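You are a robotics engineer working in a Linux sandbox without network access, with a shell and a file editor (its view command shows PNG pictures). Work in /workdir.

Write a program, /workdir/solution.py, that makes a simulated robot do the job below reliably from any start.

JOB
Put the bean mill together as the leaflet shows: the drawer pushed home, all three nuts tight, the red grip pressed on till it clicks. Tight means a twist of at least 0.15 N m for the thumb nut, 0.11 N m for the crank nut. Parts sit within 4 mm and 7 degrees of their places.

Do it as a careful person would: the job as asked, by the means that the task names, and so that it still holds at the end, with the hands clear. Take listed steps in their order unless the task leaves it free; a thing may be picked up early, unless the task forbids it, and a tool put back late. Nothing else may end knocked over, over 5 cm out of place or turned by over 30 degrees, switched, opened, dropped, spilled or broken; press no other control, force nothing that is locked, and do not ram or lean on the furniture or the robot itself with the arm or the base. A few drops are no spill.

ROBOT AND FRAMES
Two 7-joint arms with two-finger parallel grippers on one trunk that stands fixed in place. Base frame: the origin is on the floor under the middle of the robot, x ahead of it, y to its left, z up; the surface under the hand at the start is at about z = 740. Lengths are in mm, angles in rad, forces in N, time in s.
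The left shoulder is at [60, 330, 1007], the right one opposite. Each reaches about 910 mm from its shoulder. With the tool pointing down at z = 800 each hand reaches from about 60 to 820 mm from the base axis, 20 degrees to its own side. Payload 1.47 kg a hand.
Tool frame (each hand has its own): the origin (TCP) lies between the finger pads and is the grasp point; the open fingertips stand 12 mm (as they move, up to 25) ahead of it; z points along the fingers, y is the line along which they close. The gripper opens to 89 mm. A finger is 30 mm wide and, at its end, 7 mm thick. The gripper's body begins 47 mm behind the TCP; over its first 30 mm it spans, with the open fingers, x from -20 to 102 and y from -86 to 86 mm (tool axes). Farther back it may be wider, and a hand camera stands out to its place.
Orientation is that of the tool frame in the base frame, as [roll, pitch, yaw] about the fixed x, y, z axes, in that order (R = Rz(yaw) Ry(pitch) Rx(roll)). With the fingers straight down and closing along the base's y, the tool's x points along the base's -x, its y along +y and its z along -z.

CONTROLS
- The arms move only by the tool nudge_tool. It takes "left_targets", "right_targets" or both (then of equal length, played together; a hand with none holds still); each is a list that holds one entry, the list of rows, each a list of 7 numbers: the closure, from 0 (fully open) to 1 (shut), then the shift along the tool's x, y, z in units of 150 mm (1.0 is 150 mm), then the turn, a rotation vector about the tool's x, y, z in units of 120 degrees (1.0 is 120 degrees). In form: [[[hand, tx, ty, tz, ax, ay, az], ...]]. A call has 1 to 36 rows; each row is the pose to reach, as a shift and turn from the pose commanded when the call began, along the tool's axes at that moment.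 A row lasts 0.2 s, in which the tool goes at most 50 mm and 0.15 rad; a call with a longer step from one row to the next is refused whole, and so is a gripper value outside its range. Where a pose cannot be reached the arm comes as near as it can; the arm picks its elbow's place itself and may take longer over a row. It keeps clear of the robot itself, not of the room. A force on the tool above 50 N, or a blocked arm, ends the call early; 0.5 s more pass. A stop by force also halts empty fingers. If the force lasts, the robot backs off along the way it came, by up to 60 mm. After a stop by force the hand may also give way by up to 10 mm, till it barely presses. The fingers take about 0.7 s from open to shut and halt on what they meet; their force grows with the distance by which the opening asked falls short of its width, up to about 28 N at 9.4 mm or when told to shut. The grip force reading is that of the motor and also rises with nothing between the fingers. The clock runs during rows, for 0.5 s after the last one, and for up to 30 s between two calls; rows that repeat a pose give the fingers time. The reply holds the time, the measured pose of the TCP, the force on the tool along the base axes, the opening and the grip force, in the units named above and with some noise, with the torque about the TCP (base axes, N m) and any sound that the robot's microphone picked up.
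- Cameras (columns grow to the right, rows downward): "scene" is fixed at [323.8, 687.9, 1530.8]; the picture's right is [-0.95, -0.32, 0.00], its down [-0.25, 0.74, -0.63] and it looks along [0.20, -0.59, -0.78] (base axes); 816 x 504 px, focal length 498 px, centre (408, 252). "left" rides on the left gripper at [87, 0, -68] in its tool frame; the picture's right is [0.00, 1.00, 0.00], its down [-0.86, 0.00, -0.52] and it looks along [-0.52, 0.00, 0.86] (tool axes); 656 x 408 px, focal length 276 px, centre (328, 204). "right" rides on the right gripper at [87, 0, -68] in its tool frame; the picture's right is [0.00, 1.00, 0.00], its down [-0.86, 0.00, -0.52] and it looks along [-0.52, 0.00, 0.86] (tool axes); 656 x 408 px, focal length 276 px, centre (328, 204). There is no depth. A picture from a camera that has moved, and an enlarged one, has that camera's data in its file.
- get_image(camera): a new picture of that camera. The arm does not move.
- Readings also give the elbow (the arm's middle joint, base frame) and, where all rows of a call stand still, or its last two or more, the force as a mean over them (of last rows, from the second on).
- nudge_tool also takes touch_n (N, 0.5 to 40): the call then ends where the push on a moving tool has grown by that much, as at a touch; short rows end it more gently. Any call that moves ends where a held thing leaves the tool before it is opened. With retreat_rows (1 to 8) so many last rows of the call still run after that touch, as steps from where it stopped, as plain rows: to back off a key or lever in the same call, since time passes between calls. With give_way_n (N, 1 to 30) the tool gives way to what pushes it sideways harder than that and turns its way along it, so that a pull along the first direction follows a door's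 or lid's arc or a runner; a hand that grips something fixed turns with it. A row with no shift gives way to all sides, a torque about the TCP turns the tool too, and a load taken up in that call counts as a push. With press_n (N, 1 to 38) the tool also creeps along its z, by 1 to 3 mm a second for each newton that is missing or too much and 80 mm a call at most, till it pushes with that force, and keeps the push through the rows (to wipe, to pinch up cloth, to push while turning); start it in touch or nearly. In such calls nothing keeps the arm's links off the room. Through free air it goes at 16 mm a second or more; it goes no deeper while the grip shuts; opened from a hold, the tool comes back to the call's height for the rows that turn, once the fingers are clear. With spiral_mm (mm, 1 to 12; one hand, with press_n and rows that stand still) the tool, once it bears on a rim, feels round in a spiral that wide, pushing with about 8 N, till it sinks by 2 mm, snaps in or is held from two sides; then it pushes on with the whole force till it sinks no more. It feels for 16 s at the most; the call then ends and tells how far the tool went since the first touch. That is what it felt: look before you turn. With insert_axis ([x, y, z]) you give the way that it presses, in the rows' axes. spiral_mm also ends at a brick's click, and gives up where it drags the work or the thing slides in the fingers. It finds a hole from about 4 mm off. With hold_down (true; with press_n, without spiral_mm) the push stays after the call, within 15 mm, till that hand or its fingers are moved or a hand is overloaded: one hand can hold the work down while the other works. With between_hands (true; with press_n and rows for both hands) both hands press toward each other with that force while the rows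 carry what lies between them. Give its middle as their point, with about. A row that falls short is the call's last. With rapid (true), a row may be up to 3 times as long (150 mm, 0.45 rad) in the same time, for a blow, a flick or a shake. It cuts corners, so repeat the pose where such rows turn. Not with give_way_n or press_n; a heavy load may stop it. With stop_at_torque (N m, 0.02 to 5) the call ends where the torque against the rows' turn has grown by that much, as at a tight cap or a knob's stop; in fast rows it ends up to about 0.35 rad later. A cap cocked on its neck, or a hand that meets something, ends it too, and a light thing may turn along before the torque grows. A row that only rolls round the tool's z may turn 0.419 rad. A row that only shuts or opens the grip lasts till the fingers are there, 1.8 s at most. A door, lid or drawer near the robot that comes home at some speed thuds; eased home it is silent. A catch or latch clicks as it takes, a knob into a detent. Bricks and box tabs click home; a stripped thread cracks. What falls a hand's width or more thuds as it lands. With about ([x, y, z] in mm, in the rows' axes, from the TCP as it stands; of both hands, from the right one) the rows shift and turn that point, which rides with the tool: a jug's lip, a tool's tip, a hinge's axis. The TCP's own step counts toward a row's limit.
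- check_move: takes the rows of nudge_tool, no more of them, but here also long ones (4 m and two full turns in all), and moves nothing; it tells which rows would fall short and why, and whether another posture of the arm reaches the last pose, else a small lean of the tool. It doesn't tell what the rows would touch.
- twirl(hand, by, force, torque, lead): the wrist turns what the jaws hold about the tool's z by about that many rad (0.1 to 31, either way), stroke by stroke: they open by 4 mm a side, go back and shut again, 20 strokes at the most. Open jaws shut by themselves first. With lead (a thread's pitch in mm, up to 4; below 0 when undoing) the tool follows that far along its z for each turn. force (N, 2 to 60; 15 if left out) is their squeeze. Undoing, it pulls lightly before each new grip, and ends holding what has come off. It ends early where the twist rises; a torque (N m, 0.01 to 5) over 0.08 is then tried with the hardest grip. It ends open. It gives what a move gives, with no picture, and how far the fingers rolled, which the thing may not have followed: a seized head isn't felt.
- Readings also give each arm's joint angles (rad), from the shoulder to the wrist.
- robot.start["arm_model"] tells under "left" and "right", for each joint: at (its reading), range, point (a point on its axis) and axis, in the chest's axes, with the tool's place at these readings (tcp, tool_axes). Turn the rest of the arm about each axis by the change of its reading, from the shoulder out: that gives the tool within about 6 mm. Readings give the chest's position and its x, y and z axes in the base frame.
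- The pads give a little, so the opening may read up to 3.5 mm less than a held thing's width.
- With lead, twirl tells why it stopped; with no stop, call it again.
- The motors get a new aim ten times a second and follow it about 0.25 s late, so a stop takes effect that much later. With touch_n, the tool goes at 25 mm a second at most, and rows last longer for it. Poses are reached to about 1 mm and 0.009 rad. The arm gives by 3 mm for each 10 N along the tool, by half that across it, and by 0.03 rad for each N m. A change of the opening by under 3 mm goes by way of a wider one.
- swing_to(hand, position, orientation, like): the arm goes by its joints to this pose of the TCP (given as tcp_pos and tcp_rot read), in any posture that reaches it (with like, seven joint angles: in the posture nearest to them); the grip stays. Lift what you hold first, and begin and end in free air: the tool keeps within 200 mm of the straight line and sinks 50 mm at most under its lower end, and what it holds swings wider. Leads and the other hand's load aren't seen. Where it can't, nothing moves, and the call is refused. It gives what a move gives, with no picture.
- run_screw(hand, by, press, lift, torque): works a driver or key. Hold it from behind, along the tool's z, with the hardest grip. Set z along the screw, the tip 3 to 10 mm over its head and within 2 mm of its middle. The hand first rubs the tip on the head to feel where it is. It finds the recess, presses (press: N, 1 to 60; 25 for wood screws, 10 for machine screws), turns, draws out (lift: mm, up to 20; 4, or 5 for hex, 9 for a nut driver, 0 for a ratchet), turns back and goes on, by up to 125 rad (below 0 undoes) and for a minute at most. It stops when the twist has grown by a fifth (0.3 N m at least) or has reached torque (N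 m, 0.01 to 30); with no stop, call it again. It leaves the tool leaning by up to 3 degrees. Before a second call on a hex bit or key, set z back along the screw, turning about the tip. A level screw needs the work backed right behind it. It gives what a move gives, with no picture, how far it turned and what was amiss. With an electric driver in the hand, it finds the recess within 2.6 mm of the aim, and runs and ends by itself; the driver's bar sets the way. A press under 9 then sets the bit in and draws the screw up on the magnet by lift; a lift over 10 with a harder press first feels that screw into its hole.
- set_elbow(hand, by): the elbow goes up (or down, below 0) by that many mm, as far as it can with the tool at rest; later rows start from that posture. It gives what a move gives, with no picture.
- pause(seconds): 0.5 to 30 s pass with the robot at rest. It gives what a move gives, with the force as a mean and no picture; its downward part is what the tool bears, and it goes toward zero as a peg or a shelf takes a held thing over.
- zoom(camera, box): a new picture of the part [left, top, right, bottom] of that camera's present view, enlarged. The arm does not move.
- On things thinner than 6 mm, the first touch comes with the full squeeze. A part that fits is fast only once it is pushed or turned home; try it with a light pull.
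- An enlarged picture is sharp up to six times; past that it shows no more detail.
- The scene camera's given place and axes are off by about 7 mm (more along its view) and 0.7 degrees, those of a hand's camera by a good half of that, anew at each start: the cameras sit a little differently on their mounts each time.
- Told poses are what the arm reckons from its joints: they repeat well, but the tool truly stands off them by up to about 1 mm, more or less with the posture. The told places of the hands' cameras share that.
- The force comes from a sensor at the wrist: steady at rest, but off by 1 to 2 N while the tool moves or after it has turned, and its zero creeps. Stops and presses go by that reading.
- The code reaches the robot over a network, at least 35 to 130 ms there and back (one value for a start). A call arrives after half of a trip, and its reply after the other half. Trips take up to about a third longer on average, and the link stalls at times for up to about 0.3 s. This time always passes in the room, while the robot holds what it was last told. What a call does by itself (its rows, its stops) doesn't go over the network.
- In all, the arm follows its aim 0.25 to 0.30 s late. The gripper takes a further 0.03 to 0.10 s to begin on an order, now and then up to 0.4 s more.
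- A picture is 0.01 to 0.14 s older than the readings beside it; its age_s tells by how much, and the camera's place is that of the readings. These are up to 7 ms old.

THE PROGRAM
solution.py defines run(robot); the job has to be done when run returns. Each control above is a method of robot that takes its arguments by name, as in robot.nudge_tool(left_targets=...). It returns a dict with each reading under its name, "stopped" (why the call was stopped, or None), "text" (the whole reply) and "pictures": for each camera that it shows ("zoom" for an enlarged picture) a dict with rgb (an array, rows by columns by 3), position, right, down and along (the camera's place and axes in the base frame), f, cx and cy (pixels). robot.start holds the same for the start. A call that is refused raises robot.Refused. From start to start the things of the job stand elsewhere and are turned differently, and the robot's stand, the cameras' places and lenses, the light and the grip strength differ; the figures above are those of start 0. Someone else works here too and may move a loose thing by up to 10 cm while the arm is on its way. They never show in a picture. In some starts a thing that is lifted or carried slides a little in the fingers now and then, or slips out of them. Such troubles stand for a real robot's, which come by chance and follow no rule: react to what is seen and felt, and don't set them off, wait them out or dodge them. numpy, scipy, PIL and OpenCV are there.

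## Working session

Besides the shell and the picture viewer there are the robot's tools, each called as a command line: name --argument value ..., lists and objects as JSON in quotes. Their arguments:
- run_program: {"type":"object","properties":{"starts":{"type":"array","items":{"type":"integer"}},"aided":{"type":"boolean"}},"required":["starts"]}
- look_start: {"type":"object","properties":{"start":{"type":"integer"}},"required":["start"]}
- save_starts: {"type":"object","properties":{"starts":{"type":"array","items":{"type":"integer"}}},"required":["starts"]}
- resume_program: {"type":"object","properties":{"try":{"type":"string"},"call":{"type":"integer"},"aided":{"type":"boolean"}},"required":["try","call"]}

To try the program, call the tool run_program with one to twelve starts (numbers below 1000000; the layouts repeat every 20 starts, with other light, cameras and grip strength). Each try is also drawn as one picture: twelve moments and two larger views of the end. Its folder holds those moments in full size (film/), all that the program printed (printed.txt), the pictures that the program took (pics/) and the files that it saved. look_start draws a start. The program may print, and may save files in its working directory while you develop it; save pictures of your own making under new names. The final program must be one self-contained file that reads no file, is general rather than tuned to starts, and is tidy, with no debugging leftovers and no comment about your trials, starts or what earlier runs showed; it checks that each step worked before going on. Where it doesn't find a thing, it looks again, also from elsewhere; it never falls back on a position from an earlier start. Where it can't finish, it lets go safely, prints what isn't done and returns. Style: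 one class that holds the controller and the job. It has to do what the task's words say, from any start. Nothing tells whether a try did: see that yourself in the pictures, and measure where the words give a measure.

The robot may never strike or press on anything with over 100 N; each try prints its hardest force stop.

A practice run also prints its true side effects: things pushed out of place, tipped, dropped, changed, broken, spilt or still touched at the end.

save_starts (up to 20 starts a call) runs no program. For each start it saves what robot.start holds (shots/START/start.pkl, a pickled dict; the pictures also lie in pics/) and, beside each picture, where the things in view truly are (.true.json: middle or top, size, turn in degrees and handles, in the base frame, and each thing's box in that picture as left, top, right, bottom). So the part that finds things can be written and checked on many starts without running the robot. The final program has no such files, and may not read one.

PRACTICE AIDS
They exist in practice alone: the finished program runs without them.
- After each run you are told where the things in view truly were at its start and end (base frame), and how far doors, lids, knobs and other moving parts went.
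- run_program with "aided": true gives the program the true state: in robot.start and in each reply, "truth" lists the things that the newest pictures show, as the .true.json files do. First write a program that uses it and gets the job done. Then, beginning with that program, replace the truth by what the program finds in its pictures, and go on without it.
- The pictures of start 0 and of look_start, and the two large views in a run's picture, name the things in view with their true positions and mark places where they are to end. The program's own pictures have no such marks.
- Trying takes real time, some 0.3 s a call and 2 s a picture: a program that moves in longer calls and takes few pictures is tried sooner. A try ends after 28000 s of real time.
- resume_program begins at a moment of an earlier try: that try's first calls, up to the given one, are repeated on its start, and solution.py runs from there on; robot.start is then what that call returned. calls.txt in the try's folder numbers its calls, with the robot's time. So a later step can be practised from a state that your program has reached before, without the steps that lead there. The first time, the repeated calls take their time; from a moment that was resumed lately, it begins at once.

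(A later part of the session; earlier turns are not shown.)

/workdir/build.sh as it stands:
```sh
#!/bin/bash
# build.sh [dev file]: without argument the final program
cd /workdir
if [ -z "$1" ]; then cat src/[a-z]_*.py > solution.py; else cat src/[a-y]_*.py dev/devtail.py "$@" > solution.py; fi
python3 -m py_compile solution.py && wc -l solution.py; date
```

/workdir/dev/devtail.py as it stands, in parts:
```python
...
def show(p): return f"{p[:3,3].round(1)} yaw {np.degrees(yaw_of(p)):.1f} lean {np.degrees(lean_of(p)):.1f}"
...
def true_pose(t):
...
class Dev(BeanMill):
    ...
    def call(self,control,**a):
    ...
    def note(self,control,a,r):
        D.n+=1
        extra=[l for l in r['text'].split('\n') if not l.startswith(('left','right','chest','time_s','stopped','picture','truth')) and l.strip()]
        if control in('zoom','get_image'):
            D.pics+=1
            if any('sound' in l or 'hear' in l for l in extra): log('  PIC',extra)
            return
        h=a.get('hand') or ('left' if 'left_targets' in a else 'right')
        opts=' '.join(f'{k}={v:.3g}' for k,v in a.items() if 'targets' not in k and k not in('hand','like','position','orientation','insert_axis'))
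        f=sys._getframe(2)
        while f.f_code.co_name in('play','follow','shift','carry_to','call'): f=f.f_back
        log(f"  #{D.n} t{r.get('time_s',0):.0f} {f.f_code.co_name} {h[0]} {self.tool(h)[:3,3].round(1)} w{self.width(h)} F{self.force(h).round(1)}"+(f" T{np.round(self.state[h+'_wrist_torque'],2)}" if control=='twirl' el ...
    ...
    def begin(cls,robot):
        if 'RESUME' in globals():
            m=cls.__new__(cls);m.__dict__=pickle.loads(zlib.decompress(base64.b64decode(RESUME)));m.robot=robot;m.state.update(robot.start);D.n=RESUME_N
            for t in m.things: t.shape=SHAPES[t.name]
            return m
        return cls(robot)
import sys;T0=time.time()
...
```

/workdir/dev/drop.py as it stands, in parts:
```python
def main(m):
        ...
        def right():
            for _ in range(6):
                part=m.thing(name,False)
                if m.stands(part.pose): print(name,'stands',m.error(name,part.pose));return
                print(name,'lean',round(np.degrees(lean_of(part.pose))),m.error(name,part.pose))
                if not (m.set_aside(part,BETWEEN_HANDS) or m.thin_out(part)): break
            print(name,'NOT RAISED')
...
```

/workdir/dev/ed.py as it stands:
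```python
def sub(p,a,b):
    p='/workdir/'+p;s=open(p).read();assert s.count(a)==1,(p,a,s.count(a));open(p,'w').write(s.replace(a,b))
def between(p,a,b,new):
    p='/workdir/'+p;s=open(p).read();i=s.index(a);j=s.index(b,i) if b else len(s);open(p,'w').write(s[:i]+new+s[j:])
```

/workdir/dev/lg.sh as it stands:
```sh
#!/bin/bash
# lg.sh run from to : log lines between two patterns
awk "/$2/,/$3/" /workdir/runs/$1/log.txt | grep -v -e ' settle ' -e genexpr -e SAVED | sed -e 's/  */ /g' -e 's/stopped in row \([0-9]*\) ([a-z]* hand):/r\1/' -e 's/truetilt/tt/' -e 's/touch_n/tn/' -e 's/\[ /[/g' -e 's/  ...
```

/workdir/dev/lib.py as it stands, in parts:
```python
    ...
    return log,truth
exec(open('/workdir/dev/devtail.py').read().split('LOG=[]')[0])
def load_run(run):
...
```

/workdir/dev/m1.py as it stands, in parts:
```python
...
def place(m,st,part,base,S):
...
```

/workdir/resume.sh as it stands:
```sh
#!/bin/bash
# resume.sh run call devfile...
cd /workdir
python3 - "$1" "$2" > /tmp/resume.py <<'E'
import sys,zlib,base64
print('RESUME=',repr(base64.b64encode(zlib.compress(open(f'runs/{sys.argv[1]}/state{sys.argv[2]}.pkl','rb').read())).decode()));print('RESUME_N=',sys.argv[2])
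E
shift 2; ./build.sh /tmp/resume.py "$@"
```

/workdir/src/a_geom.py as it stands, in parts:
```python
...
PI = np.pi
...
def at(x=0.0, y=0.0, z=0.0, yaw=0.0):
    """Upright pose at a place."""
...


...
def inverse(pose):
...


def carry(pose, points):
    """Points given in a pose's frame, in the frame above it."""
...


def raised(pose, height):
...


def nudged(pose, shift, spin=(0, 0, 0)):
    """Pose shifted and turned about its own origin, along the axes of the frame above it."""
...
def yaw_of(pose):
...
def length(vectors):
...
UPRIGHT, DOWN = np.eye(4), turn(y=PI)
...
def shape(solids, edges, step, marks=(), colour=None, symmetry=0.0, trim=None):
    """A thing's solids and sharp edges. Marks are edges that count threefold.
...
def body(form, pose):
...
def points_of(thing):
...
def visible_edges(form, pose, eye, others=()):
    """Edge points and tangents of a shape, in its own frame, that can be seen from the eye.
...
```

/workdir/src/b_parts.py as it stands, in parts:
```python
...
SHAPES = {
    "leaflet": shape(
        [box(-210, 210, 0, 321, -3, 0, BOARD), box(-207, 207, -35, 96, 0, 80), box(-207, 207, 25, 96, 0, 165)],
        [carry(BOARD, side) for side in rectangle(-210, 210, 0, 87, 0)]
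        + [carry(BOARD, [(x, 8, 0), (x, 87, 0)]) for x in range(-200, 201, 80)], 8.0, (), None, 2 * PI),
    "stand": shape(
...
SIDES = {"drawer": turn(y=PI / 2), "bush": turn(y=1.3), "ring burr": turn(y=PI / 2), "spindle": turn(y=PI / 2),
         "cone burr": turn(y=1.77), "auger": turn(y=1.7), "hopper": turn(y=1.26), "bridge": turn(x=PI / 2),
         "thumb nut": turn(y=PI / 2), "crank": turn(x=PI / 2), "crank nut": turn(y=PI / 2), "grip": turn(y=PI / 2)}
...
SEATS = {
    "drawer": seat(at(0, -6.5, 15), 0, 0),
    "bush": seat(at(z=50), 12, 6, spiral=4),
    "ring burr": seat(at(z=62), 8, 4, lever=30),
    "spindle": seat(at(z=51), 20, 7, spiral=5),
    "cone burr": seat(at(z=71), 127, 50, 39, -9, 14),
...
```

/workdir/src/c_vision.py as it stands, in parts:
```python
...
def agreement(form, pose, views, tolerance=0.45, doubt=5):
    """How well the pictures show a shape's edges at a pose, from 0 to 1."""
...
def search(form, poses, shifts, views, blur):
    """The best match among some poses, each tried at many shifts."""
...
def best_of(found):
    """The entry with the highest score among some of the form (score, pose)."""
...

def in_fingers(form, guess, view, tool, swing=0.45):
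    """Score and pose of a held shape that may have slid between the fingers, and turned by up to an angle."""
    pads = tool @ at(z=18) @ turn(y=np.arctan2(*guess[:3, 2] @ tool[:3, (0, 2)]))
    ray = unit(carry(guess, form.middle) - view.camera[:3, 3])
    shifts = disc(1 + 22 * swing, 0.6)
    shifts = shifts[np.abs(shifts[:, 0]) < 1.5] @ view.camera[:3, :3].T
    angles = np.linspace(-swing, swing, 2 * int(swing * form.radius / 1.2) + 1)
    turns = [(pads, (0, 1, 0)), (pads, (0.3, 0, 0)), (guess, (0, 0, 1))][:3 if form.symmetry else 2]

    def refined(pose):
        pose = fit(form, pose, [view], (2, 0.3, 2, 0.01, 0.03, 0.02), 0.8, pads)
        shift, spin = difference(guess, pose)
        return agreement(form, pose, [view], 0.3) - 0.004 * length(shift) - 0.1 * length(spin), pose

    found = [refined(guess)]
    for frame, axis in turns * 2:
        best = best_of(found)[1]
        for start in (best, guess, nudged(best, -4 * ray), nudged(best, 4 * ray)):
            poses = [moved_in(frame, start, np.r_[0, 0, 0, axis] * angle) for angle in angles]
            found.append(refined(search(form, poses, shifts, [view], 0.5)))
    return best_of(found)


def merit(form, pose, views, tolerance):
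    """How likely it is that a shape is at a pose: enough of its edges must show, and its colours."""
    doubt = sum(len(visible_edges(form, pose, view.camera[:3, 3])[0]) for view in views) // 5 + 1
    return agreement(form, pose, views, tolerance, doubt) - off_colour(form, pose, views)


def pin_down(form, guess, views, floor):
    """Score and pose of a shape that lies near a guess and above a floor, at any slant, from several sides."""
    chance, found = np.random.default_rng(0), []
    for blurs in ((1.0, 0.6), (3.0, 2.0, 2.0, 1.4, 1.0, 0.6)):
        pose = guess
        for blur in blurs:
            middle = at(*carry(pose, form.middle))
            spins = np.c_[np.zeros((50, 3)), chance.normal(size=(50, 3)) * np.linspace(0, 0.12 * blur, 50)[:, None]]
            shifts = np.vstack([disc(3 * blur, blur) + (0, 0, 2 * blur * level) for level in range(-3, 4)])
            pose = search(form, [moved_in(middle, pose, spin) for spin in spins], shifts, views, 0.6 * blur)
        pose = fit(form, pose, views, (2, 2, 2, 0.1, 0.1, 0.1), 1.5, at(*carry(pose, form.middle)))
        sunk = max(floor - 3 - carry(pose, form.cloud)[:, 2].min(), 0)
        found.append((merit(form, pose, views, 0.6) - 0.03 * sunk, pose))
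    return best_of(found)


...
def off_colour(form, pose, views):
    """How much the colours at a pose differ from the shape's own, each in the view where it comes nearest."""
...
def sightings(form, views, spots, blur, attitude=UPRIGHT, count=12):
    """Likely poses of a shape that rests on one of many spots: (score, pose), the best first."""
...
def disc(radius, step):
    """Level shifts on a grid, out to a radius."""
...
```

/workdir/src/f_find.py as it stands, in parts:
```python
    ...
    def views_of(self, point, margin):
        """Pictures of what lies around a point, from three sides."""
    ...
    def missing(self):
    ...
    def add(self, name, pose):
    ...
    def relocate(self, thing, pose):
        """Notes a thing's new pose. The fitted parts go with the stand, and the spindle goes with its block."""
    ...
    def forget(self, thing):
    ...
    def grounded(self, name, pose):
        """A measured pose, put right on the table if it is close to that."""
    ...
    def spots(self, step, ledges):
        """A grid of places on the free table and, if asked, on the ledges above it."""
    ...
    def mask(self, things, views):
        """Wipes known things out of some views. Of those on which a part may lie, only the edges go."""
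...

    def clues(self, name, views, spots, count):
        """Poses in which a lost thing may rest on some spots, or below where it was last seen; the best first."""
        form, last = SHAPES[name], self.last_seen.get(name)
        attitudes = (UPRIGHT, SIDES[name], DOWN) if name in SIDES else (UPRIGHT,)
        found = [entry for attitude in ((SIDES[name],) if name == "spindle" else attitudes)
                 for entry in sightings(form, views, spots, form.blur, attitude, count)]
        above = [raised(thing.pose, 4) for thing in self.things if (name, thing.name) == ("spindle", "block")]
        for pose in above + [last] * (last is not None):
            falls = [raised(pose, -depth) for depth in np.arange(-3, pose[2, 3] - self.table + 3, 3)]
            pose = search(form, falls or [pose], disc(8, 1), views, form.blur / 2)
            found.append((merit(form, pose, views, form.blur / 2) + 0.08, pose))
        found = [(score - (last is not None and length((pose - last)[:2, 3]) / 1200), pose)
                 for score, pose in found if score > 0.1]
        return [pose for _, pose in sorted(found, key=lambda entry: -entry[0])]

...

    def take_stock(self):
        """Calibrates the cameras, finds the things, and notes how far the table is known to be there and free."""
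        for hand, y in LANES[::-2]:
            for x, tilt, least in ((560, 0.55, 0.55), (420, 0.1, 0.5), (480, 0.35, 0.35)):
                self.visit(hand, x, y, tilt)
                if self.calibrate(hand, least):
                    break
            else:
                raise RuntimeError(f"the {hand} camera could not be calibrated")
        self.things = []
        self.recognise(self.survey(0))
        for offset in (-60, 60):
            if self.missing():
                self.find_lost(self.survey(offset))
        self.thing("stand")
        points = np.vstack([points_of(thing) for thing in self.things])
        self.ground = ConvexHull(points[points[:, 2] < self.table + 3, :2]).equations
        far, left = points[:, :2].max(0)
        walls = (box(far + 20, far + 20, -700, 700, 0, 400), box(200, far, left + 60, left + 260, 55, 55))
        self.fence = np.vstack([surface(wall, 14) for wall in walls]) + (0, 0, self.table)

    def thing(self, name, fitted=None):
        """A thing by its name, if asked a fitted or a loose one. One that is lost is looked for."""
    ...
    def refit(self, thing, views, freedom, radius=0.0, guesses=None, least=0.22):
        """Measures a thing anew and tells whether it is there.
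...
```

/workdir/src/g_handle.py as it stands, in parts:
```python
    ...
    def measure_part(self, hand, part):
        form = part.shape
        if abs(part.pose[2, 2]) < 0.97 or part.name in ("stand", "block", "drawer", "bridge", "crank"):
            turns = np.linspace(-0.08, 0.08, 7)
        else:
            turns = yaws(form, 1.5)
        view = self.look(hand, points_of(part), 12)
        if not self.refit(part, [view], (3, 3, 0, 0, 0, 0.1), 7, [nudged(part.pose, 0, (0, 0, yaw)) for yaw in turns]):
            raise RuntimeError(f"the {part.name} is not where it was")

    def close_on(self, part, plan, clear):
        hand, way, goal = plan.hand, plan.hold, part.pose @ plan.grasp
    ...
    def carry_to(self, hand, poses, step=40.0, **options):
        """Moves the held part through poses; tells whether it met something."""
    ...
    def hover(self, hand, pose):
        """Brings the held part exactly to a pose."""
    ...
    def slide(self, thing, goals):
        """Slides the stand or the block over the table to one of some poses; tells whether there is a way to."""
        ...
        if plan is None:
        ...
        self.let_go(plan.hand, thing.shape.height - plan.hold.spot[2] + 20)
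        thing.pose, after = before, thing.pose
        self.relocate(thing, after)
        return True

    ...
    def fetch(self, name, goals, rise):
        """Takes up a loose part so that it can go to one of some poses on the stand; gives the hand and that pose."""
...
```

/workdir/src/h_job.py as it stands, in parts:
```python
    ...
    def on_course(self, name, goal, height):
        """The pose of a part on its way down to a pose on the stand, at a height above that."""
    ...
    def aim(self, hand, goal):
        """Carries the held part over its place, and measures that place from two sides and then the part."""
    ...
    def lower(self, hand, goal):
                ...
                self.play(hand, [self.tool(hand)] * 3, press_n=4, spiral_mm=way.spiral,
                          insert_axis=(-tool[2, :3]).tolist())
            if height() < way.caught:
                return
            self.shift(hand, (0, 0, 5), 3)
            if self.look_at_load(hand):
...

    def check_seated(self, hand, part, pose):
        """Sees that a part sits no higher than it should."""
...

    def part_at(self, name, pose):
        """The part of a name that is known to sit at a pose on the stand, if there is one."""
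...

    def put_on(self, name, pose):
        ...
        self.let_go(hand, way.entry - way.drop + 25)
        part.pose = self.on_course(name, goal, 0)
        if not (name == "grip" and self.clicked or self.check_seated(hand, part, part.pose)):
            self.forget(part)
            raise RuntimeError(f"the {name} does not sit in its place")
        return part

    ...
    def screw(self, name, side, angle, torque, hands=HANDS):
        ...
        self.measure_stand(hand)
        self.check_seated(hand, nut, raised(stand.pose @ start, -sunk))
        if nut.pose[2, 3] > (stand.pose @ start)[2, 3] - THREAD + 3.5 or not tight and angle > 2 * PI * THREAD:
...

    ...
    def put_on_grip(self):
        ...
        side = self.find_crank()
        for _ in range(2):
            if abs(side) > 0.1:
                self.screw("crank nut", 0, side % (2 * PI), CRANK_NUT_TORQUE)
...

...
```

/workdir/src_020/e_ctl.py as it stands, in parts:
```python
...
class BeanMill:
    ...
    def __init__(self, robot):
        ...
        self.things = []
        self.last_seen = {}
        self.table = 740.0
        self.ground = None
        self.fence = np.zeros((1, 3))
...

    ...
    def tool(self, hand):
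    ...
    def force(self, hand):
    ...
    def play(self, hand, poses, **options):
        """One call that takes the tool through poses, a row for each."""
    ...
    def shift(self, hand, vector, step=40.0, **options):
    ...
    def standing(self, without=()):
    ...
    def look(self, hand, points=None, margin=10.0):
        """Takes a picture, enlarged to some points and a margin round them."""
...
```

```bash
cd /workdir; for s in 88 89; do dev/lg.sh 020_start$s 'STEP 20' 'STEP 21' 170 | grep -v -e travel -e 'fit stand' | head -44; done
```

```text
=== STEP 20 put_on_grip real 2981
 fit crank in measure_crank pics [142] ok 0.43 moved [-0.5 -0.9 0.] [0. 0. -46.3] -> [394.9 19.1 910.5] yaw -56.9 lean 0.0 ERR [-2.9 0.1 -0.5] yaw 0 tt 2
 fit crank nut in screw pics [144] ok 0.38 moved [0.7 -1.2 0.] [0. 0. 0.] -> [395.2 18.9 922.] yaw 80.2 lean 0.7 ERR [-2.8 1. -2.5] yaw 0 tt 1
 #428 t1350 screw l [394.6 18.6 952.8] w36.4 F[0. 0. 0.2] tn=6 
 #432 t1371 screw l [395.9 18.3 952.7] w34.6 F[0.2 -0.3 -0.4] T[0.03 0.04 0.01] by=3.89 lead=1 torque=0.18 fingers rolled: 3.892 | strokes: 3
 #433 t1372 screw l [395.6 18.6 998.4] w34.6 F[0.3 -0.1 -0.2] 
 #434 t1374 unwind l [395.6 18.5 998.] w34.6 F[0.3 -0.2 -0.1] J[0.2 -0.1 0.6 2. 0. 1.2 -0.7] e1302 
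 fit crank nut in check_seated pics [146] ok 0.38 moved [-0. -0.1 -1.4] [0. -0. 0.] -> [395.2 20.3 921.1] yaw 80.2 lean 0.7 ERR [-1.8 2.3 -3.4] yaw 0 tt 0
 fit crank in measure_crank pics [148] ok 0.44 moved [-0.5 -1.1 -0.] [-0. -0. -142.4] -> [395.1 18.2 910.5] yaw 160.7 lean 0.0 ERR [-1.8 0.4 -1.5] yaw -0 tt 1
 fit crank nut in screw pics [150] ok 0.36 moved [-0.6 -1.4 0.] [0. 0. 0.] -> [393.6 19.3 921.1] yaw 80.2 lean 0.7 ERR [-3.5 1.4 -3.4] yaw -0 tt 0
 #443 t1386 screw l [394.3 19.6 951.] w35.7 F[-0.3 0.2 0.1] tn=6 
 #448 t1398 screw l [396.7 19.8 951.3] w34.3 F[-0.1 0.1 -0.1] T[-0.01 -0.03 0.03] by=1.4 lead=1 torque=0.18 fingers rolled: 1.396 | strokes: 2
 #449 t1399 screw l [396.8 19.4 997.1] w34.3 F[0.2 0. 0.1] 
 #450 t1401 unwind l [396.5 19.3 996.6] w34.3 F[0. 0.1 -0.1] J[0.2 -0.1 0.5 2. 0. 1.2 -1.4] e1302 
 fit crank nut in check_seated pics [152] ok 0.36 moved [0.4 -0.2 0.2] [0. -0. -0.] -> [396. 19.5 922.8] yaw 80.2 lean 0.7 ERR [-1.1 0.5 -0.7] yaw 0 tt 0
 fit crank in measure_crank pics [154] ok 0.37 moved [-0.6 0.8 0.] [0. 0. -57.6] -> [394.4 19. 910.6] yaw 103.1 lean 0.0 ERR [-2. -0. -1.4] yaw -1 tt 0
 plan grip 0.2s left cost 0.7 tilt 0.00 goal [376.8 96.8 915.1] yaw 28.1 lean 0.7
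 fit grip in measure_part pics [155] ok 0.64 moved [-0.3 0.6 0.] [0. 0. -0.] -> [554.1 98.4 740.] yaw -0.0 lean 0.0 ERR [-0.9 -1.6 0.] yaw 0 tt 0
 #458 t1415 close_on l [554.6 98. 805.2] w39.2 F[0.1 0. -0.2] 
 #459 t1417 close_on l [553.4 98.7 776.4] w39.2 F[-0.1 0. -0.1] tn=6 
 #460 t1418 open_to l [553.5 98.9 777.4] w24.8 F[-0.2 0.2 -0.1] 
 fit grip in pick_up pics [156] ok 0.57 moved [-0.4 -0.3 0.] [0. 0. 0.] -> [553.6 98. 740.] yaw -0.0 lean 0.0 ERR [-1.4 -1. 0.] yaw -0 tt 0
 #462 t1420 pick_up l [553.6 98.9 807.] w24.8 F[-0.2 0. 0.2] tn=14 
 fit crank in measure_crank pics [158, 159] ok 0.60 moved [0.7 -1.9 0.2] [-0. 0. -0.6] -> [393.9 16.7 910.8] yaw 103.0 lean 0.0 ERR [-2.5 -2.3 -1.2] yaw -1 tt 0
 fit grip in aim pics [160] SLID 0.54 moved [-0.4 0.5 -0.5] [-0. -1.4 0.1] -> [374.4 94.9 955.6] yaw 28.5 lean 2.0 ERR [-2.2 -0.9 -1.4] yaw -0 tt 1
 #469 t1430 hover l [376.3 93.7 975.2] w24.8 F[0. 0.3 -0.2] 
 #474 t1438 lower l [377. 93. 953.8] w24.8 F[0. 0.3 0.9] tn=4 r17 TOUCH heard: snap
 #475 t1440 press_grip l [377.5 93.4 953.5] w24.8 F[-1. 2.1 6.1] press_n=6 
 #476 t1442 open_to l [377.4 93.4 953.6] w33.9 F[-0.3 0.1 0.1] 
 #477 t1443 let_go l [376.8 93.7 995.] w33.9 F[0.1 -0.2 -0.1] 
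=== STEP 21 withdraw real 3151
=== STEP 20 put_on_grip real 2649
 fit crank in measure_crank pics [128] ok 0.49 moved [0.5 0.4 0.] [0. 0. 44.] -> [412.3 92.2 911.6] yaw -47.8 lean 0.0 ERR [-0.8 0.8 0.6] yaw 1 tt 2
 fit crank nut in screw pics [130] ok 0.44 moved [-0. 0.3 0.] [0. 0. 0.] -> [412.8 91.2 924.1] yaw 87.2 lean 0.0 ERR [-1.2 -0.8 -0.4] yaw 0 tt 0
 #376 t1229 screw l [412.9 90.7 954.4] w35.7 F[-0.1 0. 0.] tn=6 
 #380 t1250 screw l [412.8 91.6 953.7] w34.6 F[-0.1 -0.1 0.1] T[0.02 -0.01 0.] by=3.93 lead=1 torque=0.18 fingers rolled: 3.927 | strokes: 3
 #381 t1251 screw l [412.3 91.8 999.6] w34.6 F[-0.1 0. 0.] 
 #382 t1253 unwind l [412.3 91.6 999.4] w34.6 F[-0.2 0.2 0.2] J[0.3 -0.2 0.3 2.1 0.1 1.2 -0.5] e1304 
 fit crank nut in check_seated pics [132] ok 0.43 moved [0.1 0.1 1.4] [0. 0. -0.] -> [412.3 91. 924.9] yaw 87.3 lean 0.0 ERR [-0.7 -1. 0.4] yaw 0 tt 0
 fit crank in measure_crank pics [134] ok 0.45 moved [-0.4 -1.2 -0.] [-0. -0. -145.] -> [411.9 90.7 911.6] yaw 167.2 lean 0.0 ERR [-1.2 -1.1 -0.4] yaw 0 tt 1
 fit crank nut in screw pics [136] ok 0.42 moved [0.8 0.4 0.] [0. 0. 0.] -> [412.9 91.3 924.9] yaw 87.2 lean 0.0 ERR [-0.1 -0.7 0.4] yaw 0 tt 0
 #391 t1266 screw l [412.6 91.4 954.8] w36.4 F[0. -0.1 0.3] tn=6 
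 #392 t1273 screw l [412.4 91.4 954.6] w34.6 F[-0.3 -0.5 0.4] T[0.1 -0.02 -0.01] by=1.4 lead=1 torque=0.18 fingers rolled: 1.396 | strokes: 2
 #393 t1274 screw l [412.1 91.1 999.2] w34.6 F[0. -0.7 0.1] 
 #394 t1276 unwind l [412.2 90.9 999.5] w34.6 F[-0.1 -0.6 0.] J[0.3 -0.2 0.3 2.1 0. 1.2 -1.2] e1304 
 fit crank nut in check_seated pics [138] ok 0.39 moved [-0.3 0.1 0.1] [0. 0. -0.] -> [412.4 91.4 924.7] yaw 87.3 lean 0.0 ERR [-0.6 -0.6 0.2] yaw -0 tt 0
 fit crank in measure_crank pics [140] ok 0.40 moved [-0. 0. 0.] [0. 0. -62.9] -> [411.8 90.7 911.7] yaw 104.3 lean 0.0 ERR [-1.4 -1.5 -0.3] yaw 0 tt 1
 plan grip 0.5s left cost 1.3 tilt 0.00 goal [392.7 166. 915.9] yaw 74.3 lean 0.0
 fit grip in measure_part pics [141] ok 0.61 moved [0.3 2. 0.] [0. 0. -0.] -> [303.2 -186.8 740.] yaw -0.0 lean 0.0 ERR [-0.8 -0.8 0.] yaw 0 tt 0
 #402 t1291 close_on l [302.2 -186.8 804.9] w38.5 F[-0.5 -0.4 0.2] 
 #403 t1293 close_on l [304.4 -186.7 777.] w38.5 F[0. 0. 0.3] tn=6 
 #404 t1294 open_to l [304. -186.6 776.6] w24.8 F[-0.2 -0.1 0.] 
 fit grip in pick_up pics [142] ok 0.64 moved [0.2 -0.3 0.] [-0. 0. -0.] -> [304.2 -186.8 740.] yaw -0.0 lean 0.0 ERR [-0.8 -0.8 -0.] yaw -0 tt 0
 #406 t1296 pick_up l [304. -186.5 806.8] w24.8 F[0.2 0. -0.1] tn=14 
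 fit crank in measure_crank pics [144, 145] ok 0.66 moved [-0.5 -0.6 0.3] [0. 0. 0.2] -> [412.7 89.5 912.] yaw 104.3 lean 0.0 ERR [-0.4 -2.7 -0.] yaw 0 tt 1
 fit grip in aim pics [146] SLID 0.60 moved [0.3 -0.2 0.7] [-0.1 -1.2 0.] -> [395.1 166.1 957.3] yaw 74.3 lean 1.3 ERR [0.7 0.1 0.3] yaw -0 tt 0
 #413 t1306 hover l [394. 164.5 975.] w24.8 F[0.1 0.4 0.] 
 #417 t1313 lower l [393.9 165.1 953.6] w24.8 F[-0.1 -0.1 1.3] tn=4 r17 TOUCH heard: snap
 #418 t1316 press_grip l [393.8 165.5 952.8] w24.8 F[-1. 2.4 6.3] press_n=6 
 #419 t1317 open_to l [393.6 165.6 952.8] w33.9 F[-0.1 0. -0.1] 
 #420 t1318 let_go l [393.2 165.4 994.7] w33.9 F[-0.1 0. -0.3] 
=== STEP 21 withdraw real 2830
```

```bash
cd /workdir; cat > /tmp/e1.py <<'E'
exec(open('/workdir/dev/ed.py').read())
sub('src/c_vision.py','''    doubt = sum(len(visible_edges(form, pose, view.camera[:3, 3])[0]) for view in views) // 5 + 1
    return agreement(form, pose, views, tolerance, doubt) - off_colour(form, pose, views)
''','''    return agreement(form, pose, views, tolerance, len(form.points) // 3) - off_colour(form, pose, views)
''')
sub('src/c_vision.py','''    """Score and pose of a shape that lies near a guess and above a floor, at any slant, from several sides."""
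''','''    """Score and pose of a shape near a guess and above a floor; upright and on the floor is the likeliest."""
''')
sub('src/c_vision.py','''        sunk = max(floor - 3 - carry(pose, form.cloud)[:, 2].min(), 0)
        found.append((merit(form, pose, views, 0.6) - 0.03 * sunk, pose))
''','''        gap = carry(pose, form.cloud)[:, 2].min() - floor
        odd = 0.03 * max(-3 - gap, 0) + 0.006 * np.clip(abs(gap) - 2, 0, 6) - 0.02 * pose[2, 2]
        found.append((merit(form, pose, views, 0.6) - odd, pose))
''')
sub('src/c_vision.py','''def in_fingers(form, guess, view, tool, swing=0.45):
    """Score and pose of a held shape that may have slid between the fingers, and turned by up to an angle."""
''','''def in_fingers(form, guess, view, tool):
    """Score and pose of a held shape that may have slid and turned between the fingers."""
''')
sub('src/c_vision.py','shifts = disc(1 + 22 * swing, 0.6)','shifts = disc(11, 0.6)')
sub('src/c_vision.py','angles = np.linspace(-swing, swing, 2 * int(swing * form.radius / 1.2) + 1)','angles = np.linspace(-0.45, 0.45, 2 * int(0.375 * form.radius) + 1)')
sub('src/e_ctl.py','''.tolist())


    def flipped''','''.tolist())

    def flipped''')
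sub('src/e_ctl.py','''        self.last_seen = {}
''','''        self.last_seen = {}
        self.missed = {name: np.empty((0, 3)) for name in SHAPES}
''')
between('src/f_find.py','    def clues(self','    def take_stock','''    def distrust(self, name, pose):
        """What a sighting loses because the thing has been reached for in vain at that place."""
        return 0.08 * (length(self.missed[name] - carry(pose, SHAPES[name].middle)) < 15).sum()

    def clues(self, name, views, spots, count):
        """Poses in which a lost thing may rest on some spots, or below where it was last seen; the best first."""
        form, last = SHAPES[name], self.last_seen.get(name)
        attitudes = (UPRIGHT, SIDES[name], DOWN) if name in SIDES else (UPRIGHT,)
        found = [entry for attitude in ((SIDES[name],) if name == "spindle" else attitudes)
                 for entry in sightings(form, views, spots, form.blur, attitude, count)]
        above = [raised(thing.pose, 4) for thing in self.things if (name, thing.name) == ("spindle", "block")]
        for pose in above + [last] * (last is not None):
            falls = [raised(pose, -depth) for depth in np.arange(-3, pose[2, 3] - self.table + 3, 3)]
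            pose = search(form, falls or [pose], disc(8, 1), views, form.blur / 2)
            found.append((merit(form, pose, views, form.blur / 2) + 0.08, pose))
        found = [(score - self.distrust(name, pose) - (last is not None and length((pose - last)[:2, 3]) / 1200), pose)
                 for score, pose in found if score > 0.1]
        return [pose for _, pose in sorted(found, key=lambda entry: -entry[0])]

    def examine(self, name, guess):
        """Score and pose of a thing near a guess, from a closer look."""
        form = SHAPES[name]
        middle, base = carry(guess, form.middle), carry(guess, form.cloud)[:, 2].min()
        views = self.views_of(middle, form.radius + 25)
        for view in views:
            view.covers.append(body(form, guess))
        self.mask(self.standing(), views)
        guesses = self.clues(name, views, disc(16, 1.7 * form.blur) + (*middle[:2], base), 1)
        guesses = [pose for pose in guesses if length(carry(pose, form.middle) - middle) < 50][:7]
        score, pose = best_of([pin_down(form, pose, views, self.table) for pose in (guess, *guesses)])
        return score - self.distrust(name, pose), pose

    def find_lost(self, views):
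        """Looks for the missing things in some views, however they may lie, and examines what might be them."""
        self.mask(self.standing(), views)
        for name in self.missing():
            form, tried, found = SHAPES[name], [], [(0, None)]
            for guess in self.clues(name, views, self.spots(1.7 * form.blur, True), 6):
                middle = carry(guess, form.middle)
                if len(tried) < 4 and best_of(found)[0] < 0.35 and all(length(middle - other) > 15 for other in tried):
                    tried.append(middle)
                    found.append(self.examine(name, guess))
            score, pose = best_of(found)
            if score > 0.28:
                self.mask([self.add(name, self.grounded(name, pose))], views)

''')
sub('src/g_handle.py','''for yaw in turns]):
            raise RuntimeError(f"the {part.name} is not where it was")''','''for yaw in turns]):
            self.missed[part.name] = np.vstack([self.missed[part.name], carry(part.pose, form.middle)])
            self.forget(part)
            raise RuntimeError(f"the {part.name} is not where it was")''')
sub('src/g_handle.py','''        thing.pose, after = before, thing.pose
        self.relocate(thing, after)''','''        thing.pose, after = before, thing.pose
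        self.relocate(thing, at(*after[:2, 3], before[2, 3], yaw_of(after)))''')
sub('src/h_job.py','''        for _ in range(2):
            if abs(side) > 0.1:''','''        for _ in range(6):
            if abs(side) > 0.07:''')
between('src/h_job.py','    def check_seated','    def part_at','''    def measure_height(self, hand, part, pose):
        """Measures how high above a pose a part sits; tells whether it is seen there."""
        part.pose = pose
        view, guesses = self.look(hand, points_of(part), 12), [raised(pose, z) for z in range(-2, 30)]
        least = 0.4 if part.name == "hopper" else 0.15
        return self.refit(part, [view], (0.4, 0.4, 2, 0, 0, 0.03), part.shape.radius / 22, guesses, least)

''')
sub('src/h_job.py','''        part.pose = self.on_course(name, goal, 0)
        if not (name == "grip" and self.clicked or self.check_seated(hand, part, part.pose)):
            self.forget(part)
            raise RuntimeError(f"the {name} does not sit in its place")
        return part''','''        part.pose = place = self.on_course(name, goal, 0)
        if not (name == "grip" and self.clicked or self.measure_height(hand, part, place)):
            self.forget(part)
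            raise RuntimeError(f"the {name} is not seen in its place")
        if part.pose[2, 3] > place[2, 3] + 3.5:
            raise RuntimeError(f"the {name} sits too high")
        return part''')
sub('src/h_job.py','self.check_seated(hand, nut,','self.measure_height(hand, nut,')
E
python3 /tmp/e1.py; grep -h "check_seated" runs/020*/log.txt | awk '{print}' | sed -e 's/  */ /g' -e 's/\[ /[/g' | python3 -c "
import sys,re,collections
D=collections.defaultdict(list)
for l in sys.stdin:
    m=re.search(r'fit (.*) in check_seated pics \S+ (\w+) ([\d.]+) moved \[(.*?)\]',l)
    D[m[1]].append(f'{m[3][1:]}/{float(m[4].split()[2]):.1f}'+('!' if m[2]!='ok' else ''))
for k,v in D.items(): print(k,' '.join(v))
"; grep -h '!!' runs/020*/log.txt | sort | uniq -c | sort -rn
```

```text
bush .66/0.3 .67/0.9 .64/0.2 .68/0.5 .65/-0.3 .68/0.7 .65/1.3 .67/-0.1 .66/0.4 .69/0.2 .66/-0.2 .65/0.3
ring burr .62/0.8 .62/0.5 .62/1.0 .66/0.3 .61/0.6 .65/0.6 .62/0.1 .64/0.1 .63/0.1 .65/0.6 .59/0.1 .61/0.8
spindle .47/0.0 .39/-0.1 .31/-1.2 .41/0.5 .47/0.2 .42/0.3 .43/0.7 .44/0.2 .42/0.7 .42/-0.4 .44/-0.1 .43/-1.4
cone burr .54/0.9 .51/0.7 .53/-0.7 .51/0.6 .51/0.7 .56/-0.3 .46/-0.2 .53/-0.1 .51/0.8 .54/0.6 .52/-0.1 .51/-0.7
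auger .53/1.2 .58/0.6 .58/0.4 .54/1.5 .53/1.3 .54/0.7 .55/1.4 .54/0.4 .55/0.5 .61/0.8 .57/0.4 .53/0.4
hopper .16/0.0! .67/0.7 .65/0.6 .71/0.7 .65/0.8 .67/0.7 .66/1.1 .68/0.7 .66/-0.4 .67/0.1 .68/0.7 .68/-0.1
bridge .52/-0.9 .50/7.9 .41/-2.2 .51/-0.1 .51/0.1 .50/-0.1 .47/-0.8 .54/9.1 .49/-0.1 .48/0.7 .48/-0.8 .40/6.6 .48/7.0 .47/-0.8
thumb nut .45/0.0 .43/-0.3 .44/-0.3 .43/-1.4 .50/0.1 .43/0.5 .41/0.9 .40/-2.3 .46/-1.3 .37/1.2 .45/-0.3 .52/1.2 .43/0.7 .47/-0.7 .47/-0.2 .49/1.3 .49/0.4 .45/-1.9 .40/0.8 .45/-0.1 .46/0.4 .45/0.6 .46/0.4 .44/-0.0 .45/0.2 .42/-0.0 .44/0.2 .46/-0.3 .45/0.6 .45/-0.0 .40/0.3 .47/0.7 .41/-0.3 .42/-0.1 .42/0.4 .44/-0.4 .46/-0.6 .45/1.6 .45/0.9 .44/0.5 .43/-0.0 .41/-0.3 .45/-0.1 .41/-1.6 .45/-0.3 .42/-0.6 .41/0.1 .46/0.7 .43/0.1 .45/-0.4
crank .58/-1.3 .55/-0.4 .55/0.5 .57/-2.1 .53/-1.8 .51/-0.5 .65/-0.7 .55/0.6 .46/0.3 .46/-0.5
crank nut .45/-0.5 .45/0.6 .41/-0.1 .38/-0.1 .43/-0.7 .17/-0.6 .38/-1.4 .36/0.2 .48/0.5 .42/1.3 .43/1.4 .39/0.1 .50/1.4 .38/-2.0 .37/-1.5 .33/-1.6 .44/0.5 .37/1.1 .45/0.2 .08/0.0! .46/-0.9 .37/-2.6 .38/-2.7 .39/-2.3 .42/-1.2 .16/-1.4 .38/-0.3 .43/1.5 .51/0.2 .43/-0.6 .41/2.3 .41/0.1 .44/0.3 .36/-2.8 .31/-1.1 .42/-1.6 .35/-2.1 .38/-0.0 .37/-1.5
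     10 !! The bean mill is assembled. 
      6 !! Trouble: the ring burr slipped out of the fingers. 
      6 !! Trouble: no hand can take the bridge to its place. 
      4 !! Trouble: the bridge does not sit in its place. 
      3 !! Trouble: the spindle does not go down to its place. 
      2 !! Trouble: the fingers did not close on the bridge. 
      2 !! Trouble: the bridge slipped out of the fingers. 
      2 !! Not done: put on the bridge; put on the first thumb nut; put on the second thumb nut; run the first thumb nut down; tighten the second thumb nut; tighten the first thumb nut; put on the crank; put on the crank nut; tighten the crank nut; press on the grip 
      1 !! Trouble: the thumb nut slipped out of the fingers. 
      1 !! Trouble: the thumb nut does not go down to its place. 
      1 !! Trouble: the hopper does not sit in its place. 
      1 !! Trouble: the grip slipped out of the fingers. 
      1 !! Trouble: the drawer slipped out of the fingers. 
      1 !! Trouble: the drawer is not where it was. 
      1 !! Trouble: the crank slipped out of the fingers. 
      1 !! Trouble: the crank nut slipped out of the fingers. 
      1 !! Trouble: the cone burr is not where it was. 
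```

```bash
cd /workdir; python3 - <<'E'
exec(open('/workdir/dev/ed.py').read())
sub('dev/devtail.py',"            for t in m.things: t.shape=SHAPES[t.name]\n            return m","            for t in m.things: t.shape=SHAPES[t.name]\n            m.__dict__.setdefault('missed',{name: np.empty((0, 3)) for name in SHAPES})\n            return m")
sub('dev/devtail.py',"'orientation','insert_axis')","'orientation','insert_axis','about')")
E
cat > dev/x40.py <<'E'
def main(m):
    name='bridge';way=SEATS[name];pose=way.pose
    hand,goal=m.fetch(name,[pose,pose@at(yaw=PI)],way.entry+35);part=m.held[hand];m.aim(hand,goal)
    H=lambda:part.pose[2,3]-m.on_course(name,goal,0)[2,3]
    def P(h,a=0,b=0,t=0): return m.on_course(name,goal,h)@at(a,b,0,t/68)
    def tr():
        m.look(hand,points_of(part),12);T={t['name']:t for t in m.state['truth']};s=true_pose(T['mill stand'])[1];b=T['bearing bridge']
        return f"stand {show(s)} bridge rel {carry(inverse(s),b['centre']).round(2)} yaw {b['yaw']} {T['mill stand']['yaw']}"
    m.hover(hand,P(62));m.carry_to(hand,[P(h) for h in np.arange(60,15,-2.)],4,touch_n=4);print('H',H(),tr())
    def probe(a,b,t):
        m.hover(hand,P(14,a,b,t));m.call('pause',seconds=.5);f0=m.force(hand);t0=np.array(m.state[hand+'_wrist_torque'])
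        m.carry_to(hand,[P(h,a,b,t) for h in np.arange(13,2,-1.2)],4,touch_n=4)
        R=P(0)[:3,:3];d=inverse(P(0))@part.pose
        print((a,b,t),'H %.1f'%H(),'at',d[:2,3].round(1),'%.1f'%(yaw_of(d)*68),'f0',(f0@R).round(1),'f',(m.force(hand)@R).round(1),'t0',(t0@R).round(2),'t',(np.array(m.state[hand+'_wrist_torque'])@R).round(2))
    for o in [(0,0,0)]+[tuple(v*np.eye(3)[k]) for k in range(3) for v in (.6,-.6,1.2,-1.2,1.8,-1.8)]:
        o=tuple(float(x) for x in o);probe(*o)
        m.carry_to(hand,[P(14,*o)],3)
        if o in((-1.8,0,0),(0,-1.8,0),(0,0,-1.8)): print(tr())
E
./resume.sh 020_start95 210 dev/x40.py
```

```text
2084 solution.py
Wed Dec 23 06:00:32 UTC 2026
```

resume_program --try "020_start95" --call 210 --aided true

```text
start 95: the program ran to its end; ended at 640 s after 131 calls; force stops 0; side effects: mill bridge is still touched; picture: runs/022_start95/film.png
truly, at the start (base frame, mm): mill stand middle [521.0, 151.0, 823.0], turned -88.0 degrees; meal drawer middle [397.0, 345.0, 756.0], turned 167.0 degrees; bearing bush middle [648.0, 53.0, 750.0], turned 97.0 degrees; mill spindle middle [517.0, -10.0, 817.0], turned -117.0 degrees; cone burr middle [594.0, 338.0, 754.0], turned 47.0 degrees; ring burr middle [488.0, 321.0, 753.0], turned -180.0 degrees; feed auger middle [637.0, 136.0, 756.0], turned 138.0 degrees; bean hopper middle [627.0, 500.0, 769.0], turned 10.0 degrees; bearing bridge middle [387.0, 195.0, 755.0], turned -62.0 degrees; mill crank middle [532.0, -209.0, 752.0], turned -15.0 degrees; thumb nut middle [331.0, -22.0, 747.0], turned -32.0 degrees; thumb nut middle [643.0, -145.0, 747.0], turned 61.0 degrees; crank nut middle [383.0, 6.0, 748.0], turned -84.0 degrees; crank grip middle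 [484.0, -134.0, 757.0], turned 119.0 degrees; spindle block middle [506.0, -31.0, 752.0], turned -117.0 degrees; mill leaflet middle [780.0, 118.0, 873.0], turned -90.0 degrees
truly, at the end (base frame, mm): mill stand middle [520.0, 151.0, 823.0], turned -89.0 degrees; meal drawer middle [515.0, 152.0, 771.0], turned -89.0 degrees; mill spindle middle [530.0, 152.0, 864.0], turned -90.0 degrees; cone burr middle [530.0, 152.0, 825.0], turned -1.0 degrees; ring burr middle [531.0, 151.0, 815.0], turned -89.0 degrees; feed auger middle [530.0, 152.0, 855.0], turned 90.0 degrees; bean hopper middle [531.0, 152.0, 851.0], turned 85.0 degrees; bearing bridge middle [530.0, 152.0, 908.0], turned -90.0 degrees; mill crank middle [532.0, -209.0, 752.0], turned -15.0 degrees; thumb nut middle [331.0, -22.0, 747.0], turned -32.0 degrees; thumb nut middle [643.0, -145.0, 747.0], turned 61.0 degrees; crank nut middle [383.0, 6.0, 748.0], turned -84.0 degrees; crank grip middle [484.0, -134.0, 757.0], turned 119.0 degrees; spindle block middle [506.0, -32.0, 752.0], turned -117.0 degrees; mill leaflet middle [780.0, 118.0, 873.0], turned -90.0 degrees
 f [-0.3 -0.4 -2. ] t0 [-0.04  0.04  0.05] t [-0.02  0.03  0.03]
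(-0.6, -0.0, -0.0) H 8.0 at [-0.8 -0.1] -0.2 f0 [ 0.7 -1.2 -1.8] f [ 0.3 -1.1 -2.5] t0 [-0.05 -0.01  0.09] t [-0.03 -0.04  0.08]
(1.2, 0.0, 0.0) H 12.5 at [ 0.2 -0. ] -0.3 f0 [-7.8 -2.  -1. ] f [-1.3 -0.3 -2.5] t0 [-0.04  0.06  0.14] t [-0.01  0.03  0.02]
(-1.2, -0.0, -0.0) H 2.1 at [-0.6  0.2] 0.3 f0 [ 0.   0.1 -1.8] f [ 0.2 -0.1 -2. ] t0 [-0.01 -0.04 -0.01] t [0.01 0.02 0.  ]
(1.8, 0.0, 0.0) H 13.9 at [ 0.3 -0.1] -0.3 f0 [-9.5 -0.2 -2.6] f [-0.5  0.  -2.3] t0 [0.   0.05 0.12] t [-0.01  0.08 -0.01]
(-1.8, -0.0, -0.0) H 2.3 at [-1.3 -0.1] 0.3 f0 [ 0.2  0.2 -2.1] f [ 0.2 -0.1 -2.2] t0 [-0.04  0.    0.  ] t [-0.   -0.01  0.  ]
stand [531.  151.3 740. ] yaw -88.0 lean 0.0 bridge rel [  1.31  -1.04 169.  ] yaw -89.0 -88.0
(0.0, 0.6, 0.0) H 8.4 at [0.3 0.7] 0.3 f0 [-0.6 -2.6 -2.4] f [-0.1 -1.4 -1.9] t0 [-0.08  0.01  0.18] t [-0.03  0.    0.08]
(-0.0, -0.6, -0.0) H 8.9 at [ 0.3 -0.4] -0.2 f0 [-0.2  0.1 -1.8] f [-0.2 -0.1 -2.1] t0 [-0.   -0.03 -0.01] t [ 0.03 -0.01  0.02]
(0.0, 1.2, 0.0) H 12.8 at [-0.2  0.7] 0.4 f0 [ 0.8 -6.9 -4.1] f [-0.  -1.1 -2.3] t0 [-0.12  0.02 -0.05] t [-0.04  0.01  0.03]
(-0.0, -1.2, -0.0) H 1.7 at [ 0.2 -0.9] -0.1 f0 [ 0.   0.8 -2.2] f [-0.  -0.1 -2.1] t0 [0.   0.   0.03] t [0.03 0.01 0.01]
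(0.0, 1.8, 0.0) H 13.5 at [0.1 0.9] 0.4 f0 [ -1.1 -10.3  -2.2] f [-0.  -1.6 -2.5] t0 [-0.17  0.    0.21] t [-0.02  0.   -0.02]
(-0.0, -1.8, -0.0) H 11.1 at [ 0.5 -1.2] -0.2 f0 [ 0.2  3.4 -1.4] f [-0.   3.6 -3.4] t0 [ 0.05 -0.03  0.21] t [-0.01  0.07  0.21]
stand [530.  151.3 740. ] yaw -88.0 lean 0.0 bridge rel [ -0.58   2.03 168.  ] yaw -88.0 -88.0
(0.0, 0.0, 0.6) H 1.8 at [-0.5  0.1] 0.3 f0 [-1.3  0.2 -1.7] f [ 0.1 -0.1 -2.1] t0 [-0.01  0.   -0.01] t [0.02 0.02 0.01]
(-0.0, -0.0, -0.6) H 8.8 at [ 0.3 -0.2] -0.7 f0 [ 0.   0.  -2.2] f [ 0.2 -0.9 -1.8] t0 [-0.   -0.01  0.  ] t [-0.02  0.03  0.07]
(0.0, 0.0, 1.2) H 8.4 at [-0.   0.1] 1.1 f0 [ 0.4 -1.1 -1.9] f [ 0.1 -1.3 -1.2] t0 [-0.01 -0.01 -0.08] t [-0.   -0.03 -0.09]
(-0.0, -0.0, -1.2) H 9.1 at [-0.3 -0.4] -1.0 f0 [-0.6 -2.8 -2.4] f [-0.6 -3.3 -2.7] t0 [-0.05  0.    0.17] t [-0.03 -0.06  0.3 ]
(0.0, 0.0, 1.8) H 8.9 at [ 0.1 -0.2] 1.4 f0 [ 0.   0.1 -2. ] f [-0.1 -0.6 -2. ] t0 [-0.01 -0.01  0.01] t [ 0.01 -0.   -0.03]
(-0.0, -0.0, -1.8) H 9.5 at [-0.3 -0.4] -1.2 f0 [ 0.2 -2.6 -1.5] f [-1.  -3.2 -3.1] t0 [-0.04  0.02  0.19] t [-0.1  -0.07  0.27]
stand [530.  151.2 740. ] yaw -89.0 lean 0.0 bridge rel [ -0.83   0.02 168.  ] yaw -90.0 -89.0
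```

```bash
cd /workdir; python3 - <<'E'
s=open('dev/x40.py').read()
i=s.index("    for o in [(0,0,0)]")
s=s[:i].replace(",'f0',(f0@R).round(1),'f',(m.force(hand)@R).round(1),'t0',(t0@R).round(2),'t',(np.array(m.state[hand+'_wrist_torque'])@R).round(2))",",end=' ')")+'''    for mode in ('spiral','wiggle'):
      for o in [(0,0,0),(0,.6,0),(0,0,-.6),(0,0,1.2),(0,0,-1.4),(0,0,1.8),(-2,0,-1.),(-2.2,0,1.2)]:
        probe(*o)
        if H()>5:
            T=m.tool(hand);t0=m.state['time_s']
            if mode=='spiral': r=m.play(hand,[T]*3,press_n=4,spiral_mm=2,insert_axis=(-T[2,:3]).tolist())
            else:
                k=np.arange(36);a=np.minimum(.4+k/20,1.6);g=inverse(part.grasp)
                r=m.play(hand,[nudged(part.pose,(a[i]*np.cos(i*1.1),a[i]*np.sin(i*1.1),0),(0,0,a[i]*np.sin(i*.45)/68))@g for i in k[:-1]]+[T],press_n=4,insert_axis=(-T[2,:3]).tolist())
            d=inverse(P(0))@part.pose
            print(mode,'-> H %.1f'%H(),d[:2,3].round(1),'%.1f'%(yaw_of(d)*68),m.force(hand).round(1),'%.0fs'%(m.state['time_s']-t0),(r['stopped'] or '')[28:70],end='')
        print()
        m.shift(hand,(0,0,14-H()),3)
      print(tr())
'''
open('dev/x41.py','w').write(s)
E
./resume.sh 020_start95 210 dev/x41.py
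```

```text
2094 solution.py
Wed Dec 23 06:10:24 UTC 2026
```

resume_program --try "020_start95" --call 210 --aided true

```text
start 95: the program ran to its end; ended at 736 s after 116 calls; force stops 0; side effects: mill bridge is still touched; picture: runs/023_start95/film.png
truly, at the start (base frame, mm): mill stand middle [521.0, 151.0, 823.0], turned -88.0 degrees; meal drawer middle [397.0, 345.0, 756.0], turned 167.0 degrees; bearing bush middle [648.0, 53.0, 750.0], turned 97.0 degrees; mill spindle middle [517.0, -10.0, 817.0], turned -117.0 degrees; cone burr middle [594.0, 338.0, 754.0], turned 47.0 degrees; ring burr middle [488.0, 321.0, 753.0], turned -180.0 degrees; feed auger middle [637.0, 136.0, 756.0], turned 138.0 degrees; bean hopper middle [627.0, 500.0, 769.0], turned 10.0 degrees; bearing bridge middle [387.0, 195.0, 755.0], turned -62.0 degrees; mill crank middle [532.0, -209.0, 752.0], turned -15.0 degrees; thumb nut middle [331.0, -22.0, 747.0], turned -32.0 degrees; thumb nut middle [643.0, -145.0, 747.0], turned 61.0 degrees; crank nut middle [383.0, 6.0, 748.0], turned -84.0 degrees; crank grip middle [484.0, -134.0, 757.0], turned 119.0 degrees; spindle block middle [506.0, -31.0, 752.0], turned -117.0 degrees; mill leaflet middle [780.0, 118.0, 873.0], turned -90.0 degrees
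truly, at the end (base frame, mm): mill stand middle [520.0, 151.0, 823.0], turned -89.0 degrees; meal drawer middle [515.0, 152.0, 771.0], turned -89.0 degrees; mill spindle middle [530.0, 151.0, 865.0], turned -90.0 degrees; cone burr middle [530.0, 152.0, 825.0], turned -2.0 degrees; ring burr middle [531.0, 151.0, 815.0], turned -89.0 degrees; feed auger middle [530.0, 151.0, 855.0], turned 90.0 degrees; bean hopper middle [531.0, 152.0, 851.0], turned 84.0 degrees; bearing bridge middle [530.0, 150.0, 908.0], turned -88.0 degrees; mill crank middle [532.0, -209.0, 752.0], turned -15.0 degrees; thumb nut middle [331.0, -22.0, 747.0], turned -32.0 degrees; thumb nut middle [643.0, -145.0, 747.0], turned 61.0 degrees; crank nut middle [383.0, 6.0, 748.0], turned -84.0 degrees; crank grip middle [484.0, -134.0, 757.0], turned 119.0 degrees; spindle block middle [506.0, -32.0, 752.0], turned -117.0 degrees; mill leaflet middle [780.0, 118.0, 873.0], turned -90.0 degrees
H 15.67881681714914 stand [531.  151.3 740. ] yaw -88.0 lean 0.0 bridge rel [ -0.69  -0.97 170.  ] yaw -88.0 -88.0
(0, 0, 0) H 8.1 at [0.1 0.1] -0.4 spiral -> H 0.5 [ 0.1 -1.3] 0.4 [-5.5 -1.   4.2] 18s 
(0, 0.6, 0) H 8.2 at [-0.5  0.3] -0.1 spiral -> H 0.3 [-1.3  0.6] 0.2 [ 1.2  0.1 -1.5] 14s : it sank and bears again, or is held from
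(0, 0, -0.6) H 2.0 at [-0.6 -0.4] -0.5 
(0, 0, 1.2) H 8.8 at [ 0.5 -0.2] 1.5 spiral -> H 0.6 [-1.6  0. ] 1.2 [ 0.6  0.4 -2. ] 6s : it sank and bears again, or is held from
(0, 0, -1.4) H 9.3 at [-0.1 -0.3] -1.1 spiral -> H 0.4 [-0.2 -0.4] -0.7 [ 1.1 -0.4 -2. ] 4s : it sank and bears again, or is held from
(0, 0, 1.8) H 10.2 at [ 0.3 -0.4] 1.6 spiral -> H 0.4 [-0.  -0.2] 1.5 [ 0.4  0.3 -1.7] 5s : it sank and bears again, or is held from
(-2, 0, -1.0) H 12.1 at [-1.9 -0.3] -0.9 spiral -> H 0.7 [-1.4 -0.1] -0.9 [ 1.4 -1.1 -1.7] 10s : it sank and bears again, or is held from
(-2.2, 0, 1.2) H 12.8 at [-1.8 -0.1] 1.2 spiral -> H 0.2 [-1.6 -0.8] 0.4 [ 0.1 -0.1 -1.8] 8s : it sank and bears again, or is held from
stand [530.  151.3 740. ] yaw -88.0 lean 0.0 bridge rel [  1.38   0.96 169.  ] yaw -88.0 -88.0
(0, 0, 0) H 2.4 at [ 0.3 -0.1] 0.4 
(0, 0.6, 0) H 8.7 at [-0.9  0.3] -0.1 wiggle -> H 0.5 [-0.3  0.1] -0.1 [1.4 0.2 3. ] 8s 
(0, 0, -0.6) H 7.2 at [-0.2 -0. ] -0.6 wiggle -> H 0.9 [-0.2  0.1] -0.4 [ 0.2 -0.3  1.1] 8s 
(0, 0, 1.2) H 10.0 at [ 0.4 -0.2] 1.3 wiggle -> H 0.2 [-0.1 -0.1] 1.5 [-0.1  0.   2.9] 8s 
(0, 0, -1.4) H 13.4 at [-0.4 -0.2] -1.3 wiggle -> H 4.0 [-0.6 -0. ] -1.1 [ 4.2 -1.5 -1.1] 8s 
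(0, 0, 1.8) H 14.5 at [-0.3  0.2] 1.5 wiggle -> H 8.5 [0.1 0.1] 2.3 [0.5 0.1 0.9] 8s 
(-2, 0, -1.0) H 8.5 at [-1.7  0. ] -1.0 wiggle -> H 0.3 [-2.   0.1] -1.2 [-1.3  0.5  0.7] 8s 
(-2.2, 0, 1.2) H 9.1 at [-1.9  0.1] 1.3 wiggle -> H 0.2 [-1.9  0. ] 1.5 [-2.7 -1.   0.5] 8s 
stand [530.  151.2 740. ] yaw -89.0 lean 0.0 bridge rel [  1.17  -0.02 168.  ] yaw -88.0 -89.0
```

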